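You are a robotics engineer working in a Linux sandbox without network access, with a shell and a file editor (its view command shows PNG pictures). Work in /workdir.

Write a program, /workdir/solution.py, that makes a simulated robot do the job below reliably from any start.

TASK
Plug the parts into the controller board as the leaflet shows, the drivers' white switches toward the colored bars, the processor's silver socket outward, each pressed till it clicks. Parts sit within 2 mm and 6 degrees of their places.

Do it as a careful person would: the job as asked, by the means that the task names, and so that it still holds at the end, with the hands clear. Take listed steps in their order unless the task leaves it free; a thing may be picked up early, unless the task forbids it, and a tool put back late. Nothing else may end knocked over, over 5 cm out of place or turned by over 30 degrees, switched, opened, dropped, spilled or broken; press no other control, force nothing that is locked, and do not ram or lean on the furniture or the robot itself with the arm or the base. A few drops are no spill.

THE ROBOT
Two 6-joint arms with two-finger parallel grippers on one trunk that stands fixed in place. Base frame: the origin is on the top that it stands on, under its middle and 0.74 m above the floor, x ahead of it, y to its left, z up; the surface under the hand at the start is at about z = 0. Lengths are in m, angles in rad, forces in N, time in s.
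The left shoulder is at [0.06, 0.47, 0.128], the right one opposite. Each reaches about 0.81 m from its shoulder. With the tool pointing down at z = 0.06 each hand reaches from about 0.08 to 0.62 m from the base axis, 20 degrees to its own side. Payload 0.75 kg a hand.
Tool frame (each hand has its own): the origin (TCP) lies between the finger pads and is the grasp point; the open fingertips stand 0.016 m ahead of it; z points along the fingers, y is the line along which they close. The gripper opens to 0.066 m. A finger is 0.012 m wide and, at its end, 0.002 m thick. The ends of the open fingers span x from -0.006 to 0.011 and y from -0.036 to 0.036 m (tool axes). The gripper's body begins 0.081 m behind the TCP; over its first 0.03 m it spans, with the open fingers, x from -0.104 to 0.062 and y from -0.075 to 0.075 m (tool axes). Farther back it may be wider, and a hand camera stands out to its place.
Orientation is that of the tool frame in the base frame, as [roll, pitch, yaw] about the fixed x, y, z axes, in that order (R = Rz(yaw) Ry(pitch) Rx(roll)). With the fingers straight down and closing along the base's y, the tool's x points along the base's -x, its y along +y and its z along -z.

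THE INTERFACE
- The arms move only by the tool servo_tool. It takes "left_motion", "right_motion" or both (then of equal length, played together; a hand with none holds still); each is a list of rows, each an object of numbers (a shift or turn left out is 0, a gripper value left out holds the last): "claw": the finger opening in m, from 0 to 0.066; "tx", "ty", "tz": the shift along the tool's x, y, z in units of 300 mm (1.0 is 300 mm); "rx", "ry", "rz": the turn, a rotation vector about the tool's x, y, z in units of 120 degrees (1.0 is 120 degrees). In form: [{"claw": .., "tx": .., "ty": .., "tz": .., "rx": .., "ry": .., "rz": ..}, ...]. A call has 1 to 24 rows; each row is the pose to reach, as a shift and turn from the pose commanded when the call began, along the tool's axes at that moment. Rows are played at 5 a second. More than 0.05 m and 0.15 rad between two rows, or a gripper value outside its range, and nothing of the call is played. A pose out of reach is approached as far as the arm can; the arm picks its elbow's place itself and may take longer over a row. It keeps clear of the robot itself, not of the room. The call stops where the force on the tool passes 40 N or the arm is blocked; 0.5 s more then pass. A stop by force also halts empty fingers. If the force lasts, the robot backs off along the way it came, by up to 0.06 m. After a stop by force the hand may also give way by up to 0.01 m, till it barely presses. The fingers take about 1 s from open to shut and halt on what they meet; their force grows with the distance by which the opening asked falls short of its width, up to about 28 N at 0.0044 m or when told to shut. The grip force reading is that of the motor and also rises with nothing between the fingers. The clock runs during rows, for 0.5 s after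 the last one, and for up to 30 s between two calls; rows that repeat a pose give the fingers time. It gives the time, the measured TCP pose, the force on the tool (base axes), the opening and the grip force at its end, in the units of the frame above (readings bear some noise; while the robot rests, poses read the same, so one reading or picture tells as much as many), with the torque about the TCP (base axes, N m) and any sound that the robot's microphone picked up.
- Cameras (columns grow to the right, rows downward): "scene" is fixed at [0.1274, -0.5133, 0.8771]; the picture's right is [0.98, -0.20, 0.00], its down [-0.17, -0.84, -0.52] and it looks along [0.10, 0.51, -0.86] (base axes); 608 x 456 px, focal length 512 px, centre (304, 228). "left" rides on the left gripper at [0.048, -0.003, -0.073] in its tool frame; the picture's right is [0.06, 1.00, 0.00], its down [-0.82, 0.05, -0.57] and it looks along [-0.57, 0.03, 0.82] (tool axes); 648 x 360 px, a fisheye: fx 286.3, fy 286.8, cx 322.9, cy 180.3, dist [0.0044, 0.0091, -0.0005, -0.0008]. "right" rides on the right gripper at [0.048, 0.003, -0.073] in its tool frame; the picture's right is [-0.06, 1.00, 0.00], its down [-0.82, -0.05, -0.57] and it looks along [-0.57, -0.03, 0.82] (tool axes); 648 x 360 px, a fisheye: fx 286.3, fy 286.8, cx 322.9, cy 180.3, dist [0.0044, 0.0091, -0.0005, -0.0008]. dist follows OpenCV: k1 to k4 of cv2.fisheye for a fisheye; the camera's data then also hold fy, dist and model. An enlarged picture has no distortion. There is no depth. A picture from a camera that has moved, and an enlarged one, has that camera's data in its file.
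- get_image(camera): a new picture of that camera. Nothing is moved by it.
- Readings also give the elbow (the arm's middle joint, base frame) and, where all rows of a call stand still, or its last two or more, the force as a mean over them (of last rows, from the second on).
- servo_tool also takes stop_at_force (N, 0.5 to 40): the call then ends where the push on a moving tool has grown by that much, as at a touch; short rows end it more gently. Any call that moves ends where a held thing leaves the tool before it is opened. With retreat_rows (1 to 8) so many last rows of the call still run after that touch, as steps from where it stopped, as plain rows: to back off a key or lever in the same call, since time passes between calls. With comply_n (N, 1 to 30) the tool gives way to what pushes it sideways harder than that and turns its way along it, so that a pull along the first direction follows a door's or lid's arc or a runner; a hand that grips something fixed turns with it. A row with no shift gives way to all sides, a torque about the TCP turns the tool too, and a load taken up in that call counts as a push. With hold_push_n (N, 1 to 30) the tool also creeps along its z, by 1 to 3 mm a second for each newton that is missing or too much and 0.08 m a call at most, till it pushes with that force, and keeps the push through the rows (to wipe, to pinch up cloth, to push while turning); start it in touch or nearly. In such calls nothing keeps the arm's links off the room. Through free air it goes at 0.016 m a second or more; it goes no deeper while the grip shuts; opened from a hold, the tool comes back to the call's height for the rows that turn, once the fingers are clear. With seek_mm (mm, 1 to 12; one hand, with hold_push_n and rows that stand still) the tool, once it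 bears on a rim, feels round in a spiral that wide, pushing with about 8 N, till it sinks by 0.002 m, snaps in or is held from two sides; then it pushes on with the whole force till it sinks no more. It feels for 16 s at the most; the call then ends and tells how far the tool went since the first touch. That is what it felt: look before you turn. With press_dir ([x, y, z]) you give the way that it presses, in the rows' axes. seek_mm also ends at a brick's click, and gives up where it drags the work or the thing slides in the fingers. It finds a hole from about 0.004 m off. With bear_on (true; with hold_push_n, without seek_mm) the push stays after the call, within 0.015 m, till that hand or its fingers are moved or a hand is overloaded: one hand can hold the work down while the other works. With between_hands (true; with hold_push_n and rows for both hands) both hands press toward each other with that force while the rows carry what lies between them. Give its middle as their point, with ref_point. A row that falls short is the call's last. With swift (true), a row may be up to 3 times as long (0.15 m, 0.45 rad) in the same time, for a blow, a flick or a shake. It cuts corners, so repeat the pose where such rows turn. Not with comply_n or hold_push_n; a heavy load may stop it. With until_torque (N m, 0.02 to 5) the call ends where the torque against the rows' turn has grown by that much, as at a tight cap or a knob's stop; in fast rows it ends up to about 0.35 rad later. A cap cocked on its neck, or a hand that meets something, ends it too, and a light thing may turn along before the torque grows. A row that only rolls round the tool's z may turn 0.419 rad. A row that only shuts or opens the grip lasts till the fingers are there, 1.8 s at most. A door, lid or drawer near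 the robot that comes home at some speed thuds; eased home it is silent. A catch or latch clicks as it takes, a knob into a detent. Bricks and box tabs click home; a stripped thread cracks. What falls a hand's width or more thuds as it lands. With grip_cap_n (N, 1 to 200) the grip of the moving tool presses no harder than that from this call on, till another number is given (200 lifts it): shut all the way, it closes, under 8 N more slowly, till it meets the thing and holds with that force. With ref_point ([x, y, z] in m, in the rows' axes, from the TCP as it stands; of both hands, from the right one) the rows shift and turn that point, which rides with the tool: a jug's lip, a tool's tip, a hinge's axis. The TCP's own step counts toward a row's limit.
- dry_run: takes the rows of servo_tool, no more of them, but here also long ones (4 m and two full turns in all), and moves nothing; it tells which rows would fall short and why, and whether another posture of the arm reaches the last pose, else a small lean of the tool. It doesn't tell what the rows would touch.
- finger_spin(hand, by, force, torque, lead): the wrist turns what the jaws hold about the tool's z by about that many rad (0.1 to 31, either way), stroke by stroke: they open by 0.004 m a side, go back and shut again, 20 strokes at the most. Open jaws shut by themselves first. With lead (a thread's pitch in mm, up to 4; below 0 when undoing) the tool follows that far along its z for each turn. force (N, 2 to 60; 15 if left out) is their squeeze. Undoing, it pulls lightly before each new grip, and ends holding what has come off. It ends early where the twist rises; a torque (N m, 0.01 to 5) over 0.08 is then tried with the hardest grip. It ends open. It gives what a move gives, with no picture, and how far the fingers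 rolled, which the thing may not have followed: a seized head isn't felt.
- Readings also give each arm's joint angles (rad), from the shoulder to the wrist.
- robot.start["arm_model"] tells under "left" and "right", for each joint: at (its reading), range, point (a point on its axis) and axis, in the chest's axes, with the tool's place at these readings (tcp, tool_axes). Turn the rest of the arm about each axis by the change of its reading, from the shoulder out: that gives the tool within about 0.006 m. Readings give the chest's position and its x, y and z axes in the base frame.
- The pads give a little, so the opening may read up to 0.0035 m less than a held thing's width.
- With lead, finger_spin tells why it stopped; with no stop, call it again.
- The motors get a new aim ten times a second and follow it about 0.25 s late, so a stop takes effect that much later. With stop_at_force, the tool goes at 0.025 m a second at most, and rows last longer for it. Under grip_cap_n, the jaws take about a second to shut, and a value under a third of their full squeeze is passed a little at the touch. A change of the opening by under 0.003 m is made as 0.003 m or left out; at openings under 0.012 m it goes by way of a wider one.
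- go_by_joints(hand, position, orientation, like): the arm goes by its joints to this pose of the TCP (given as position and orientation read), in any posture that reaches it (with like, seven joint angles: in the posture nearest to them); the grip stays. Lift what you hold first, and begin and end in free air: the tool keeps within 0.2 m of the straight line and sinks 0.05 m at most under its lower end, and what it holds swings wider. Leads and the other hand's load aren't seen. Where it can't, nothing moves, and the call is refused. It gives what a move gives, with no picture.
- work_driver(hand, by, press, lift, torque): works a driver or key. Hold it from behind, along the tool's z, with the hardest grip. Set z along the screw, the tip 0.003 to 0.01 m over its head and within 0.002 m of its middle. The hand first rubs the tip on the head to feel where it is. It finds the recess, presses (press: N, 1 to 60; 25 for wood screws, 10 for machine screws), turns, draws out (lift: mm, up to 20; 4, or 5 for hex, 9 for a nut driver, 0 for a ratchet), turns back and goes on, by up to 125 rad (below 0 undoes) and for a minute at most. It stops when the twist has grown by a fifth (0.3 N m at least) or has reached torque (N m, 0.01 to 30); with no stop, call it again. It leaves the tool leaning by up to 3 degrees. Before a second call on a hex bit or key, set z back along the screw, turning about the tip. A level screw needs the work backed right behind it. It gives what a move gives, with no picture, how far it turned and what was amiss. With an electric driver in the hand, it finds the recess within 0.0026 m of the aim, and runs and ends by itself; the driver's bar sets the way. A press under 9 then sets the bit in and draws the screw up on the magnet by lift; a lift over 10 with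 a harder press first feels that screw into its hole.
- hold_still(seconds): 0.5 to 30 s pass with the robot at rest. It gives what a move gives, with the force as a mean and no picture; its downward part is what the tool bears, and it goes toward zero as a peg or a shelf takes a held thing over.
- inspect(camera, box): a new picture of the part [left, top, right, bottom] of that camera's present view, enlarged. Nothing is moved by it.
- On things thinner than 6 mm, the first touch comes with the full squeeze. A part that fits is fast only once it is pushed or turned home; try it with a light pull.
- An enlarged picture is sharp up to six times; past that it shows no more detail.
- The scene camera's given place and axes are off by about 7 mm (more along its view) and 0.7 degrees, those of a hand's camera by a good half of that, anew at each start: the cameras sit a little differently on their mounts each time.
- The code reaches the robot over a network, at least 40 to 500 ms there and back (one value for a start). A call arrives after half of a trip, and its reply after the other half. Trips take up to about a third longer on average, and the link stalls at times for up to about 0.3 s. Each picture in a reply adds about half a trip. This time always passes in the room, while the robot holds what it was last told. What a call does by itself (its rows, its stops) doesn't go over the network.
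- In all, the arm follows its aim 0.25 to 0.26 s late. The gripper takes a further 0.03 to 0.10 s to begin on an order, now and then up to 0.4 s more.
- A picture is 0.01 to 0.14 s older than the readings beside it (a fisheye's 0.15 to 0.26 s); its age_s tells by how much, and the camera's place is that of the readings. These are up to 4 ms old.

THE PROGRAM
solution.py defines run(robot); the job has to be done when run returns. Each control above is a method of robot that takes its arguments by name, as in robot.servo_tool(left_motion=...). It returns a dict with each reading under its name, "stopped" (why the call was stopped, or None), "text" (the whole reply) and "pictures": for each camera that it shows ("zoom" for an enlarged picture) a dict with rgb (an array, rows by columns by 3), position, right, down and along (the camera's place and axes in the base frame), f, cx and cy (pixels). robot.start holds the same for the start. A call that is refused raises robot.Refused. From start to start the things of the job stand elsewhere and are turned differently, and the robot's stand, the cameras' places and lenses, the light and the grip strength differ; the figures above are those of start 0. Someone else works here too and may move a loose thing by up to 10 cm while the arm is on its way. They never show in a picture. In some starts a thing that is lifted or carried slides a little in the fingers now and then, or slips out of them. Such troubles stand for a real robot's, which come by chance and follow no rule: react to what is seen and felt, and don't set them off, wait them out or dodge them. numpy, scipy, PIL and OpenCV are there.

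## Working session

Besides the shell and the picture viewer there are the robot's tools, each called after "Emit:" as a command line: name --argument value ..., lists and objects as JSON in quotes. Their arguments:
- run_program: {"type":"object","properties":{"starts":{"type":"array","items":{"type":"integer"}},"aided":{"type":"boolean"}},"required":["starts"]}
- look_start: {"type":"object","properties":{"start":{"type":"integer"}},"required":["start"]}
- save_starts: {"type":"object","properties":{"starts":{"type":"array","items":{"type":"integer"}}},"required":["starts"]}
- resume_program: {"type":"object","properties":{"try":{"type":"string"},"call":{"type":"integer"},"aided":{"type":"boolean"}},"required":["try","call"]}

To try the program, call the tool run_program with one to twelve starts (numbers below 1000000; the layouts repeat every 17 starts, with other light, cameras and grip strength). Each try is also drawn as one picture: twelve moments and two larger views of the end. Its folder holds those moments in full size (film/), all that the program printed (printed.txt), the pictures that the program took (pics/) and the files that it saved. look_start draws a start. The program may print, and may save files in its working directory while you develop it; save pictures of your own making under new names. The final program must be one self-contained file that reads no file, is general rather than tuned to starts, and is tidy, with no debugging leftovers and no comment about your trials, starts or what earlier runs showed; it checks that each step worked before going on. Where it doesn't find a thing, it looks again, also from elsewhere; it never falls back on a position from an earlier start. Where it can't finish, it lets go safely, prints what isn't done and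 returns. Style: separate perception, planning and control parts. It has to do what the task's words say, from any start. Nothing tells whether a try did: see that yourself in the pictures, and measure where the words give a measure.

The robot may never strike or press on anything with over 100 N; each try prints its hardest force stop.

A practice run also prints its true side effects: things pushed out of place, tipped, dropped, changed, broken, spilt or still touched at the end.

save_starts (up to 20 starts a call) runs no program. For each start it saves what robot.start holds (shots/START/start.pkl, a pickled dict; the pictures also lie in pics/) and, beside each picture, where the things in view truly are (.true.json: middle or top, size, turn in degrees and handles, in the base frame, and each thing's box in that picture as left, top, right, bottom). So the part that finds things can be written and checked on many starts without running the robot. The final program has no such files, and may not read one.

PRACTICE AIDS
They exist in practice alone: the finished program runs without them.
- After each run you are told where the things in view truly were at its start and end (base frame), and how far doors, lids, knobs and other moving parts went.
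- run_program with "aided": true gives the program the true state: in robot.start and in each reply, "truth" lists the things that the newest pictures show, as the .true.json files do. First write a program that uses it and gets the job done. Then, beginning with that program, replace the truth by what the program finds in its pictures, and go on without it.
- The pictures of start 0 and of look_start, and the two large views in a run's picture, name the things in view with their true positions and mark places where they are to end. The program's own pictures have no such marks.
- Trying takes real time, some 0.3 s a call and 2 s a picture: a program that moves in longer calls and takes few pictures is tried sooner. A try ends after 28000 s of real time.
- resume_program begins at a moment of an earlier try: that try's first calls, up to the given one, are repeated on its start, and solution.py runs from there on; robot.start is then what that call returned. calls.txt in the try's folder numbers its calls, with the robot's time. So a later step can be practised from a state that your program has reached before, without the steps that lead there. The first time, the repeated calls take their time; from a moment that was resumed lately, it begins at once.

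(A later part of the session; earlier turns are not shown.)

```bash
cd /workdir; ls; ls src exp runs; wc -l src/*.py; cat src/a_geom.py src/b_shape.py
```

```text
exp
mont.py
pics
runs
shots
solution.py
src
start0
tmp
exp:
base.py
cb.py
cp.py
e1.py
e2.py
e3.py
fg.py
ke.py
kin.py
lg.py
pm.py
r1.py
tk.py

runs:
002_start16
003_start2
004_start2
005_start2
006_start2

src:
a_geom.py
b_shape.py
c_models.py
d_fit.py
e_match.py
h_chain.py
   71 src/a_geom.py
   94 src/b_shape.py
   72 src/c_models.py
  155 src/d_fit.py
   72 src/e_match.py
   63 src/h_chain.py
  527 total
import itertools
from dataclasses import dataclass, field

import cv2
import numpy as np
from scipy.spatial import ConvexHull
from scipy.spatial.transform import Rotation

MM = 0.001
DEG = np.pi / 180
X, Y, Z = np.eye(3)


# ======================================================================================
# Geometry
# ======================================================================================

def turn(axis, angle=1.0):
    return cv2.Rodrigues(np.asarray(axis, float) * angle)[0]


def turn_vector(rotation):
    return Rotation.from_matrix(rotation).as_rotvec()


def pose(position=(0, 0, 0), rotation=None):
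    matrix = np.eye(4)
    matrix[:3, 3] = position
    if rotation is not None:
        matrix[:3, :3] = rotation
    return matrix


def inverse(matrix):
    return pose(-matrix[:3, :3].T @ matrix[:3, 3], matrix[:3, :3].T)


def apply(matrix, points):
    return np.asarray(points) @ matrix[:3, :3].T + matrix[:3, 3]


def shifted(matrix, shift):
    return pose(matrix[:3, 3] + shift, matrix[:3, :3])


def nudged(matrix, step):
    """The pose after a shift and a turn about its own origin, both in the outer axes."""
    return pose(matrix[:3, 3] + step[:3], turn(step[3:]) @ matrix[:3, :3])


def step_between(start, goal):
    return np.r_[goal[:3, 3] - start[:3, 3], turn_vector(goal[:3, :3] @ start[:3, :3].T)]


def gap(start, goal):
    """Distance and angle between two poses."""
    step = step_between(start, goal)
    return np.linalg.norm(step[:3]), np.linalg.norm(step[3:])


def unit(vectors):
    return vectors / np.maximum(np.linalg.norm(vectors, axis=-1, keepdims=True), 1e-12)


def heading(vector):
    return np.arctan2(vector[1], vector[0])


def stiffness(shift_sigma, turn_sigma):
    """Information matrix of a pose that is known within these standard deviations."""
    return np.diag(1 / np.r_[np.ones(3) * shift_sigma, np.ones(3) * turn_sigma] ** 2)


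# ======================================================================================
# Models: things made of coloured boxes
# ======================================================================================

COLOURS = {
    "table": (125, 170, 210), "green": (45, 175, 95), "pcb": (35, 85, 50), "black": (42, 42, 45),
    "white": (205, 205, 210), "steel": (150, 148, 145), "brass": (125, 100, 50), "blue": (8, 60, 160),
    "gold": (190, 135, 30), "red": (185, 35, 42), "yellow": (215, 190, 35), "sky": (55, 120, 220),
    "sand": (205, 165, 70), "plate": (185, 185, 195), "copper": (200, 165, 115),
}


def box(colour, x, y, z, size_x, size_y, bevel=0.0, disc=False):
    """A box in mm: the middle of its footprint, its range of heights and its footprint's size.

    A box that is flat along one axis is a print on a face."""
    return ((x - size_x / 2, y - size_y / 2, z[0]), (x + size_x / 2, y + size_y / 2, z[-1]), colour, bevel, disc)


def row(count, pitch):
    return (np.arange(count) - (count - 1) / 2) * pitch


class Shape:
    """Boxes along the axes of one frame, with points sampled on their edges."""

    def __init__(self, boxes, spacing=0.8):
        self.boxes = boxes
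        self.low = np.array([b[0] for b in boxes], float) * MM
        self.high = np.array([b[1] for b in boxes], float) * MM
        self.colour = np.array([COLOURS[b[2]] for b in boxes], float)
        self.bevel = np.array([b[3] for b in boxes]) * MM
        self.disc = np.array([b[4] for b in boxes])
        self.solid = (self.high - self.low).min(axis=1) > 0
        self.corners = np.array([c for i in np.flatnonzero(self.solid)
                                 for c in itertools.product(*zip(self.low[i], self.high[i]))])
        self.middle = (self.corners.min(axis=0) + self.corners.max(axis=0)) / 2
        self.radius = np.linalg.norm(self.corners - self.middle, axis=1).max()
        samples = [(i, *edge) for i in range(len(boxes)) for edge in self._edges(i, spacing * MM)]
        self.owner = np.concatenate([np.full(len(share), i) for i, share, _ in samples])
        self.share = np.concatenate([share for _, share, _ in samples])
        self.tangent = np.concatenate([np.broadcast_to(tangent, share.shape) for _, share, tangent in samples])
        self.points = self.low[self.owner] + self.share * (self.high - self.low)[self.owner]

    def _edges(self, index, spacing):
        """Each edge's samples as shares of the box's size, with the edge's direction."""
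        size = self.high[index] - self.low[index]
        if self.disc[index]:
            angle = np.linspace(0, 2 * np.pi, max(8, int(np.pi * size[0] / spacing)), endpoint=False)
            cos, sin, one = np.cos(angle), np.sin(angle), np.ones_like(angle)
            yield np.c_[(1 + cos) / 2, (1 + sin) / 2, one], np.c_[-sin, cos, 0 * one]
            return
        for axis in np.flatnonzero(size > 0.9 * MM):
            stride = spacing * max(1.0, size[axis] / (40 * spacing))
            count = max(1, int(round(size[axis] / stride)) - 1)
            others = [k for k in range(3) if k != axis]
            for ends in itertools.product(*[(0, 1) if size[k] > 0 else (0,) for k in others]):
                share = np.empty((count, 3))
                share[:, axis] = np.arange(1, count + 1) / (count + 1)
                share[:, others] = ends
                yield share, np.eye(3)[axis]

    def cast(self, origin, rays, prints=False):
        """For each ray: how far along it the first box lies, which box (-1: none) and which face axis."""
        rays = np.where(np.abs(rays) < 1e-9, 1e-9, rays)
        reach = np.full(len(rays), np.inf)
        which = np.full(len(rays), -1)
        face = np.zeros(len(rays), int)
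        ray_x, ray_y, ray_z = 1 / rays.T
        for i in np.flatnonzero(self.solid | prints):
            pad = 0 if self.solid[i] else 0.02 * MM * (1 + i / len(self.solid))
            low, high = self.low[i] - pad - origin, self.high[i] + pad - origin
            ends = [(low[k] * r, high[k] * r) for k, r in enumerate((ray_x, ray_y, ray_z))]
            entry = [np.minimum(a, b) for a, b in ends]
            near = np.maximum(np.maximum(entry[0], entry[1]), entry[2])
            far = np.minimum(np.minimum(np.maximum(*ends[0]), np.maximum(*ends[1])), np.maximum(*ends[2]))
            hit = np.flatnonzero((near <= far) & (near > 0) & (near < reach))
            if self.disc[i]:
                radial = (near[hit, None] * rays[hit] - (low + high) / 2)[:, :2]
                hit = hit[np.linalg.norm(radial, axis=1) < (high[0] - low[0]) / 2]
            reach[hit], which[hit] = near[hit], i
            face[hit] = np.argmax([e[hit] for e in entry], axis=0)
        return reach, which, face

    def outline_points(self, eye):
        """The edge samples, moved onto the rounded edges as they show from this eye point."""
        outward = np.where((self.share == 0) | (self.share == 1), 2 * self.share - 1, 0)
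        across = unit(np.cross(self.tangent, self.points - eye))
        across *= np.where(np.sum(across * outward, axis=1) < 0, -1, 1)[:, None]
        is_outline = np.all(across * outward >= -1e-9, axis=1)
        normal = np.where(is_outline[:, None], across, unit(outward))
        return self.points + self.bevel[self.owner, None] * (normal - outward)
```

```bash
cd /workdir; cat src/c_models.py src/d_fit.py
```

```text
def pin_rows(count, half_gap, along_x):
    """Two header strips with their pins, under a small circuit board."""
    boxes = []
    for side in (-half_gap, half_gap):
        parts = [("black", 0, (6, 8.5), 2.54 * count, 2.5)] + [("brass", at, (0, 6), 0.8, 0.8) for at in row(count, 2.54)]
        for colour, at, z, length, width in parts:
            boxes.append(box(colour, at, side, z, length, width) if along_x else box(colour, side, at, z, width, length))
    return boxes


def block_boxes():
    boxes = [box("green", 0, 0, (7.8, 21.7), 21, 13.9, 0.8), box("green", 0, 0, (0, 7.8), 18.9, 9.8, 0.6)]
    for x in row(4, 5.08):
        boxes += [box("steel", x, 0, (21.7,), 3.7, 3.7, disc=True), box("black", x, 0, (21.7,), 0.66, 3)]
        boxes += [box("black", x, y, (11.3, 16.4), 3.4, 0) for y in (-6.95, 6.95)]
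    return boxes


def driver_boxes(colour, top):
    return ([box("black", 0, 0, (8.5, 10.1), 24, 32), box(colour, 0, 4.5, (10.1, 12.7), 18.1, 21),
             box("white", 0, -12.05, (10.1, 14.1), 12.1, 6.05, 0.4)]
            + [box(colour, x, 4.5, (12.7, top), 1.5, 21) for x in row(6, 3.32)]
            + [box("black", x, -12.05, (14.1,), 1.65, 1.65) for x in row(3, 3.5)] + pin_rows(10, 10.16, False))


def processor_boxes():
    return [box("red", 0, 0, (8.5, 10.1), 62, 19.7), box("steel", -20.55, 0, (10.1, 23.5), 21, 15.9, 0.4),
            box("black", 4, 0, (10.1, 11.3), 12, 12), box("black", 18.5, 0, (10.1, 10.9), 5.7, 5.7),
            box("white", 26, 0, (10.1, 12.2), 4.1, 4.1)] + pin_rows(22, 7.62, True)


def relay_boxes():
    return ([box("black", 0, 0, (10.1, 35.9), 25.9, 25.8, 1.0), box("white", 0, 0, (35.9,), 18.3, 8.2)]
            + [box("steel", x, y, (0, 10.1), 0.8, 6.4) for x in (-8, 8) for y in (-6, 6)])


def fuse_boxes(colour):
    return ([box(colour, 0, 0, (6.6, 16.9), 18, 4.6, 0.6), box(colour, 0, 0, (16.9, 19.1), 19.1, 5.2, 0.6)]
            + [box("steel", x, 0, (0, 6.6), 5.3, 0.7) for x in (-4.7, 4.7)])


PCB_TOP = 11.6
COLUMNS = row(6, 42)


def board_boxes(contacts=True):
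    """The board's frame: x from J1 to J6, y toward the motor sockets, z up from the table."""
    level = (PCB_TOP,)
    boxes = [box("plate", 0, 0, (0, 2), 294, 184), box("pcb", 0, 0, (PCB_TOP - 1.6, PCB_TOP), 269.8, 159.8)]
    boxes += [box("white", x, y, (PCB_TOP + 1.2,), 5.6, 5.6, disc=True) for x in (-129, 0, 129) for y in (-74, 74)]

    def socket(x, y, size, height, holes, hole_size):
        boxes.append(box("black", x, y, (PCB_TOP, PCB_TOP + height), *size))
        if contacts:
            boxes.extend(box("brass", x + a, y + b, (PCB_TOP + height,), *hole_size) for a, b in holes)

    for number, x in enumerate(COLUMNS):
        boxes += [box("sky" if number < 3 else "sand", x, -13, level, 24.15, 4.15),
                  box("white", x, 8, (PCB_TOP + 5.3,), 6.5, 6.5, disc=True)]
        for side in (-1, 1):
            wall = (PCB_TOP, PCB_TOP + 9)
            boxes += [box("green", x, 58 + side * 6.47, wall, 24.2, 2.3), box("green", x + side * 10.95, 58, wall, 2.3, 15.24)]
            socket(x + side * 10.16, 8, (5.6, 28.2), 8.5, [(0, b) for b in row(10, 2.54)], (1.8, 1.8))
    for side in (-1, 1):
        socket(-80, -48 + side * 7.62, (58.7, 5.6), 8.5, [(a, 0) for a in row(22, 2.54)], (1.8, 1.8))
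        socket(100 + side * 8, -48, (5.6, 23), 11, [(0, -6), (0, 6)], (2, 7.5))
    for x, colour in ((0, "red"), (44, "yellow")):
        socket(x, -48, (19.2, 5.6), 9, [(-4.7, 0), (4.7, 0)], (6.4, 2))
        boxes.append(box(colour, x, -57, level, 20.15, 5.15))
    return boxes


# ======================================================================================
# Perception: pictures and fitting a model to their edges
# ======================================================================================

class Picture:
    """A picture with its lens. Points and rays are in the camera's own axes."""

    def __init__(self, data):
        self.rgb = np.asarray(data["rgb"])
        self.height, self.width = self.rgb.shape[:2]
        self.focal = np.array([data["f"], data.get("fy", data["f"])], float)
        self.centre = np.array([data["cx"], data["cy"]], float) - 0.5
        self.fisheye = np.asarray(data["dist"], float) if data.get("model") == "fisheye" else None
        self.stated_pose = pose(data["position"], Rotation.from_matrix(
            np.c_[data["right"], data["down"], data["along"]]).as_matrix())
        self.smooth = cv2.GaussianBlur(self.rgb.astype(np.float32), (0, 0), 0.8)

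    def _bend(self, angle):
        return angle * (1 + sum(k * angle ** (2 * n + 2) for n, k in enumerate(self.fisheye)))

    def project(self, points):
        points = np.asarray(points, float)
        if self.fisheye is None:
            return self.centre + self.focal * points[..., :2] / np.maximum(points[..., 2:], 1e-6)
        side = np.maximum(np.linalg.norm(points[..., :2], axis=-1, keepdims=True), 1e-9)
        return self.centre + self.focal * points[..., :2] * self._bend(np.arctan2(side, points[..., 2:])) / side

    def rays(self, pixels):
        flat = (np.asarray(pixels, float) - self.centre) / self.focal
        if self.fisheye is None:
            return np.concatenate([flat, np.ones_like(flat[..., :1])], axis=-1)
        bent = np.maximum(np.linalg.norm(flat, axis=-1, keepdims=True), 1e-9)
        angle = bent
        for _ in range(4):
            angle = angle - (self._bend(angle) - bent)
        return np.concatenate([flat / bent * np.sin(angle), np.cos(angle)], axis=-1)

    def shows(self, pixels, border=0):
        inside = np.all((pixels >= border) & (pixels <= np.array([self.width, self.height]) - 1 - border), axis=-1)
        if self.fisheye is not None:
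            inside &= np.linalg.norm(pixels - self.centre, axis=-1) < 0.48 * self.width - border
        return inside

    def sample(self, pixels):
        pixels = pixels.astype(np.float32)
        return cv2.remap(self.smooth, pixels[..., 0], pixels[..., 1], cv2.INTER_LINEAR, borderMode=cv2.BORDER_REPLICATE)


def hidden_by(occluders, points):
    """Which of these points (camera axes) lie behind one of the (shape, pose in the camera) pairs."""
    hidden = np.zeros(len(points), bool)
    for shape, placed in occluders:
        hidden |= shape.cast(inverse(placed)[:3, 3], points @ placed[:3, :3])[0] < 1
    return hidden


class Edges:
    """The model's visible edge samples at one pose, each with the picture's edges found across it."""

    CANDIDATES = 4

    def __init__(self, picture, shape, placed, search, occluders=(), backdrop=None):
        self.picture = picture
        eye = inverse(placed)[:3, 3]
        points = shape.outline_points(eye)
        seen = apply(placed, points)
        index = np.flatnonzero((seen[:, 2] > 0.01) & picture.shows(picture.project(seen), 4))
        index = index[shape.cast(eye, shape.points[index] - eye)[0] > 1 - 0.15 * MM / np.linalg.norm(seen[index], axis=1)]
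        index = index[~hidden_by(occluders, seen[index])]
        expected, real = self._contrast(shape, index, eye, backdrop)
        self.index, self.expected = index[real], expected[real]
        self.points = points[self.index]
        self.printed = ~shape.solid[shape.owner[self.index]]
        self.pixels = picture.project(seen[self.index])
        ahead = picture.project(apply(placed, self.points + 0.1 * MM * shape.tangent[self.index]))
        along = unit(ahead - self.pixels)
        self.normals = np.c_[along[:, 1], -along[:, 0]]
        self.offsets, self.strength = self._search(along, search)

    def _contrast(self, shape, index, eye, backdrop):
        """The change of colour expected across each sample (zero: any), and whether it is an edge at all."""
        rays = shape.points[index] - eye
        aside = unit(np.cross(shape.tangent[index], rays)) * 0.2 * MM
        sides = [shape.cast(eye, rays + sign * aside, prints=True) for sign in (-1, 1)]
        (reach_a, box_a, face_a), (reach_b, box_b, face_b) = sides
        palette = np.vstack([shape.colour, backdrop if backdrop is not None else np.full(3, np.nan)])
        change = np.nan_to_num(np.log(palette[box_b] + 20) - np.log(palette[box_a] + 20))
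        size = np.linalg.norm(change, axis=1)
        jump = np.abs(np.minimum(reach_a, 9) - np.minimum(reach_b, 9)) * np.linalg.norm(rays, axis=1) > 2 * MM
        real = (size > 0) | ((box_a < 0) != (box_b < 0)) | ((box_a >= 0) & ((face_a != face_b) | jump))
        flush = (face_a == face_b) & ~jump
        return unit(change) * ((size > 1.2) | (flush & (size > 0.4)))[:, None], real

    def _search(self, along, search):
        if not len(along):
            return np.zeros((2, 0, self.CANDIDATES))
        steps = np.arange(-search - 2, search + 3, dtype=float)
        line = self.pixels[:, None] + steps[:, None] * self.normals[:, None]
        profile = sum(self.picture.sample(line + k * along[:, None]) for k in (-1.2, 0, 1.2)) / 3
        slope = (profile[:, 2:] - profile[:, :-2]) / np.sqrt(profile.mean(axis=(1, 2)) + 15)[:, None, None]
        response = np.where(self.expected.any(axis=1)[:, None], np.einsum("nsc,nc->ns", slope, self.expected),
                            np.linalg.norm(slope, axis=2))
        before, peak, after = response[:, :-2], response[:, 1:-1], response[:, 2:]
        is_peak = (peak > before) & (peak >= after) & (peak > 0) & self.picture.shows(line[:, 2:-2])
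        offsets = steps[2:-2] + np.clip((after - before) / np.maximum(2 * (2 * peak - before - after), 1e-6), -0.5, 0.5)
        strength = is_peak * peak ** 3 / (np.abs(peak) ** 3 + 1.0)
        best = np.argsort(-strength * np.exp(-0.3 * (offsets / search) ** 2), axis=1)[:, :self.CANDIDATES]
        return np.take_along_axis(offsets, best, 1), np.take_along_axis(strength, best, 1)

    def moved(self, seen):
        """How far the samples have gone across their edges, if they now lie at these camera points."""
        return np.sum((self.picture.project(seen) - self.pixels) * self.normals, axis=-1)

    def pull(self, moved, sigma):
        """For each sample: how far off the picture's edge lies, and the trust in that."""
        miss = self.offsets - moved[:, None]
        weight = self.strength * np.exp(-0.5 * (miss / sigma) ** 2)
        total = weight.sum(axis=1)
        return (weight * miss).sum(axis=1) / (total + 1e-9), total / (total + 0.25)


@dataclass
class Fit:
    pose: np.ndarray          # the model's frame in the camera's axes
    support: float            # the share of its visible edges that the picture bears out
    count: int
    information: np.ndarray   # about the model's origin, in the camera's axes


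def fit_pose(picture, shape, guess, reach, prior=None, occluders=(), backdrop=None):
    """Moves a model from a guess that is right within about `reach` pixels onto the picture's edges."""
    prior = stiffness(0.03, 0.3) if prior is None else prior
    placed, support, count, information = guess, 0.0, 0, np.zeros((6, 6))
    sigma = max(reach / 2, 1.5)
    while True:
        edges = Edges(picture, shape, placed, int(np.ceil(2.5 * sigma)) + 1, occluders, backdrop)
        count = len(edges.points)
        if count < 20:
            return Fit(placed, 0.0, count, information)
        base = apply(placed, edges.points)
        slopes = np.stack([edges.moved(apply(nudged(placed, step), edges.points)) - edges.moved(base)
                           for step in np.eye(6) * 1e-5], axis=1) / 1e-5
        last = sigma <= 1.5
        for width in np.geomspace(sigma, 0.8 if last else sigma / 2.2, 10):
            miss, trust = edges.pull(edges.moved(apply(placed, edges.points)), width)
            information = (slopes.T * trust) @ slopes / (2 * width) ** 2
            push = (slopes.T * trust) @ miss / (2 * width) ** 2 + prior @ step_between(placed, guess)
            placed = nudged(placed, np.linalg.solve(information + prior, push))
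        if last:
            miss = edges.offsets - edges.moved(apply(placed, edges.points))[:, None]
            support = float(np.mean(np.max(edges.strength * np.exp(-0.5 * (miss / 1.2) ** 2), axis=1)))
            return Fit(placed, support, count, information)
        sigma = max(sigma / 2.2, 1.5)
```

```bash
cd /workdir; cat src/e_match.py src/h_chain.py exp/base.py exp/lg.py
```

```text
# ======================================================================================
# Perception: finding a model by its colours
# ======================================================================================

SHADES = {"table": (0.33, 1.35), "black": (0.1, 1.7), "white": (0.55, 1.3), "steel": (0.5, 1.6), "plate": (0.45, 1.4),
          "pcb": (0.35, 1.5), "brass": (0.4, 1.3)}
SHADE = (0.3, 1.4)


def table_gain(picture):
    """Channel gains that give the table its model colour, or None where too little of it shows."""
    rgb = picture.smooth[::4, ::4].reshape(-1, 3) + 1
    red, green, blue = rgb.T
    table = (blue > 70) & (blue > 1.13 * red) & (blue > 1.02 * green) & (green > 1.04 * red) & (red > 0.3 * blue)
    if table.mean() < 0.04:
        return None
    tint = np.median(rgb[table] / green[table, None], axis=0)
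    return np.array(COLOURS["table"]) / (tint * np.percentile(green[table], 70))


def colour_cost(rgb, name):
    """How badly each pixel suits a material in any shade that it can take: 0 to 1."""
    colour = np.array(COLOURS[name], np.float32)
    shade = np.clip(rgb @ colour / (colour @ colour), *SHADES.get(name, SHADE))
    miss = np.sum((rgb - shade[..., None] * colour) ** 2, axis=-1) / (9 + 0.13 * rgb.max(axis=-1)) ** 2
    return (miss / (1 + miss)).astype(np.float32)


class PlanView:
    """A picture laid out on a level plane, as seen from above."""

    def __init__(self, picture, camera, gain, middle, half_size, cell, occluders=()):
        self.eye, self.cell = camera[:3, 3], cell
        steps = np.arange(-int(half_size / cell), int(half_size / cell) + 1) * cell
        self.grid = np.asarray(middle, float) + steps[None, :, None] * X + steps[:, None, None] * Y
        seen = apply(inverse(camera), self.grid)
        pixels = picture.project(seen)
        self.valid = picture.shows(pixels, 1) & (seen[..., 2] > 0.01)
        self.valid[self.valid] = ~hidden_by(occluders, seen[self.valid])
        self.rgb = picture.sample(pixels) * np.asarray(gain, np.float32)
        self.table_cost = colour_cost(self.rgb, "table")
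        self._merits = {}

    def merit(self, name):
        """Per cell, how much better this material explains it than the table does."""
        if name not in self._merits:
            self._merits[name] = (self.table_cost - colour_cost(self.rgb, name)) * self.valid
        return self._merits[name]

    def _cell_of(self, points):
        level = self.grid[0, 0, 2]
        flat = self.eye + (points - self.eye) * (level - self.eye[2]) / np.minimum(points[:, 2:] - self.eye[2], -0.005)
        return (flat - self.grid[0, 0])[:, :2] / self.cell

    def match(self, shape, placed, slide):
        """Slides the model by up to `slide` from a pose. Gives the area that it explains at best, and the pose."""
        cells, reach = self._cell_of(apply(placed, shape.corners)), int(slide / self.cell)
        size = len(self.grid)
        low = np.clip(np.floor(cells.min(axis=0)).astype(int), reach, size - reach - 2)
        high = np.clip(np.ceil(cells.max(axis=0)).astype(int) + 1, low + 1, size - reach)
        window = self.grid[low[1]:high[1], low[0]:high[0]]
        rays = (window.reshape(-1, 3) - self.eye) @ placed[:3, :3]
        which = shape.cast(apply(inverse(placed), self.eye), rays, prints=True)[1].reshape(window.shape[:2])
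        names = np.array([b[2] for b in shape.boxes] + [""])[which]
        score = np.zeros((2 * reach + 1,) * 2, np.float32)
        for name in set(names.ravel()) - {""}:
            region = self.merit(name)[low[1] - reach:high[1] + reach, low[0] - reach:high[0] + reach]
            score += cv2.matchTemplate(region, (names == name).astype(np.float32), cv2.TM_CCORR)
        down, across = np.unravel_index(score.argmax(), score.shape)
        return score.max() * self.cell ** 2, shifted(placed, np.array([across - reach, down - reach, 0]) * self.cell)


# ======================================================================================
# Planning: the arm's kinematics
# ======================================================================================

def about_x(angle):
    cos, sin = np.cos(angle), np.sin(angle)
    return np.array([[1, 0, 0], [0, cos, -sin], [0, sin, cos]])


def about_y(angle):
    cos, sin = np.cos(angle), np.sin(angle)
    return np.array([[cos, 0, sin], [0, 1, 0], [-sin, 0, cos]])


def about_z(angle):
    cos, sin = np.cos(angle), np.sin(angle)
    return np.array([[cos, -sin, 0], [sin, cos, 0], [0, 0, 1]])


POINTING_DOWN = np.diag([-1.0, 1, -1])


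class Chain:
    """An arm by its angles: azimuth, upper arm's rise, elbow's bend, forearm roll, wrist pitch, hand roll."""

    FLANGE = np.array([[0, 0, 1.0], [0, 1, 0], [-1, 0, 0]])
    LOW = np.array([-2.9, 0.2, 0.2, -1.7, 0.25, -2.98])
    HIGH = np.array([2.9, 2.6, 2.8, 1.7, 2.14, 2.98])

    def __init__(self, model, chest):
        points = np.array(model["point"]) + chest
        self.shoulder = points[1]
        self.upper = np.linalg.norm(points[3] - points[1])
        self.fore = np.linalg.norm(points[5] - points[3])
        self.hand = np.linalg.norm(np.array(model["tcp"]) + chest - points[5])

    def forward(self, angles):
        upper = about_z(angles[0]) @ about_y(-angles[1])
        fore = upper @ about_y(angles[2])
        hand = fore @ about_x(angles[3]) @ about_y(angles[4]) @ about_x(angles[5])
        tip = self.shoulder + self.upper * upper[:, 0] + self.fore * fore[:, 0] + self.hand * hand[:, 0]
        return pose(tip, hand @ self.FLANGE)

    def angles(self, tool):
        """The angles for a pose. Beyond the arm's reach the elbow's bend comes out below zero."""
        wrist = tool[:3, 3] - self.hand * tool[:3, 2] - self.shoulder
        span = np.linalg.norm(wrist)
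        cosine = (span ** 2 - self.upper ** 2 - self.fore ** 2) / (2 * self.upper * self.fore)
        bend = np.arccos(max(cosine, -1)) if cosine <= 1 else -np.arccosh(cosine)
        rise = np.arcsin(wrist[2] / span) + np.arctan2(self.fore * np.sin(bend), self.upper + self.fore * np.cos(bend))
        hand = (about_z(heading(wrist)) @ about_y(bend - rise)).T @ tool[:3, :3] @ self.FLANGE.T
        return np.array([heading(wrist), rise, bend, np.arctan2(hand[1, 0], -hand[2, 0]),
                         np.arccos(np.clip(hand[0, 0], -1, 1)), np.arctan2(hand[0, 1], hand[0, 2])])

    def room(self, angles):
        """How far the joint nearest to a limit is from it."""
        return min(np.min(angles - self.LOW), np.min(self.HIGH - angles))

    def jacobian(self, angles):
        here = self.forward(angles)
        return np.stack([step_between(here, self.forward(angles + step)) for step in np.eye(6) * 1e-5], axis=1) / 1e-5
import numpy as np, cv2, time, pickle
from scipy.spatial.transform import Rotation as Rot
np.set_printoptions(precision=4,suppress=True,linewidth=200)
def pose(p,R):
    T=np.eye(4);T[:3,:3]=R;T[:3,3]=p;return T
def Rz(a): return Rot.from_euler('z',a).as_matrix()
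def Ry(a): return Rot.from_euler('y',a).as_matrix()
def Rx(a): return Rot.from_euler('x',a).as_matrix()
DOWN=np.diag([-1.,1,-1])
class X:
    def __init__(s,robot):
        s.r=robot;s.last=robot.start;s.log=[];s.n=0
        s.cmd={h:s.meas(h) for h in('left','right')}
        s.rec('start',{},robot.start)
    def meas(s,h): return pose(s.last[h+'_position'],Rot.from_euler('xyz',s.last[h+'_orientation']).as_matrix())
    def rec(s,name,kw,r,tag=None):
        e={k:v for k,v in r.items() if k!='pictures'}
        e['pics']={k:{a:(b if a!='rgb' else cv2.imencode('.png',b)[1]) for a,b in p.items()} for k,p in r.get('pictures',{}).items()}
        e.update(call=name,kw=kw,n=s.n,cmd={h:c.copy() for h,c in s.cmd.items()},tag=tag)
        s.log.append(e)
    def call(s,name,tag=None,**kw):
        r=getattr(s.r,name)(**kw);s.n+=1
        if 'left_position' in r: s.last=r
        s.rec(name,kw,r,tag);return r
    def rows(s,h,Ts,claw=None):
        out=[]
        for T in Ts:
            D=np.linalg.inv(s.cmd[h])@T;t=D[:3,3]/0.3;w=Rot.from_matrix(D[:3,:3]).as_rotvec()/np.radians(120)
            d=dict(zip(('tx','ty','tz','rx','ry','rz'),map(float,np.r_[t,w])))
            if claw is not None:d['claw']=claw
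            out.append(d)
        return out
    def play(s,h,Ts,claw=None,tag=None,**kw):
        for i in range(0,len(Ts),24):
            c=Ts[i:i+24];rows=s.rows(h,c,claw);s.cmd[h]=c[-1]
            r=s.call('servo_tool',tag=tag,**{h+'_motion':rows},**kw)
            if r['stopped']: print('STOP',r['stopped']);break
        return r
    def go(s,h,T,claw=None,step=0.04,hold=0,tag=None,**kw):
        A=s.cmd[h];w=Rot.from_matrix(T[:3,:3]@A[:3,:3].T).as_rotvec();d=T[:3,3]-A[:3,3]
        n=max(1,int(np.ceil(max(np.linalg.norm(d)/step,np.linalg.norm(w)/0.14))))
        Ts=[pose(A[:3,3]+d*k/n,Rot.from_rotvec(w*k/n).as_matrix()@A[:3,:3]) for k in range(1,n+1)]+[T]*hold
        return s.play(h,Ts,claw,tag,**kw)
    def err(s,h):
        M=s.meas(h);C=s.cmd[h]
        return np.r_[(M[:3,3]-C[:3,3])*1000,np.degrees(Rot.from_matrix(M[:3,:3]@C[:3,:3].T).as_rotvec())]
    def save(s): pickle.dump(s.log,open('log.pkl','wb'))
CAMP={'left':np.array([0.048,-0.003,-0.073]),'right':np.array([0.048,0.003,-0.073])}
def cam_in_tool(start,h):
    p=start['pictures'][h];T=pose(start[h+'_position'],Rot.from_euler('xyz',start[h+'_orientation']).as_matrix())
    return np.linalg.inv(T)@pose(p['position'],np.c_[p['right'],p['down'],p['along']])
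def fish(p,v):
    r=np.hypot(v[0],v[1]);th=np.arctan2(r,v[2]);k=p['dist'];td=th*(1+k[0]*th**2+k[1]*th**4+k[2]*th**6+k[3]*th**8)
    return np.array([p['cx']+p['f']*td*v[0]/max(r,1e-9),p['cy']+p['fy']*td*v[1]/max(r,1e-9)])
def zoom_at(x,h,P,rad,tag=None):
    C=x.meas(h)@cam_in_tool(x.r.start,h);v=(np.linalg.inv(C)@np.r_[P,1])[:3];p=x.r.start['pictures'][h]
    u=fish(p,v);s=rad/np.linalg.norm(v)*p['f']
    box=[int(max(0,u[0]-s)),int(max(0,u[1]-s)),int(min(648,u[0]+s)),int(min(360,u[1]+s))]
    return x.call('inspect',camera=h,box=box,tag=tag)
import pickle,cv2,numpy as np,glob
def load(n):
    L=pickle.load(open(glob.glob(f'/workdir/runs/{n:03d}_*/log.pkl')[0],'rb'));return L
def pic(e,k=None):
    p=dict(e['pics'][k] if k else list(e['pics'].values())[0]);p['rgb']=cv2.imdecode(p['rgb'],1);return p
def show(ims,cols,scale=1,out='/workdir/tmp/a.png'):
    h=max(i.shape[0] for i in ims); w=max(i.shape[1] for i in ims);rows=(len(ims)+cols-1)//cols
    M=np.zeros((rows*h,cols*w,3),np.uint8)
    for k,i in enumerate(ims): M[k//cols*h:k//cols*h+i.shape[0],k%cols*w:k%cols*w+i.shape[1]]=i
    if scale!=1: M=cv2.resize(M,None,fx=scale,fy=scale,interpolation=cv2.INTER_AREA if scale<1 else cv2.INTER_CUBIC)
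    cv2.imwrite(out,M[:,:,::-1])
```

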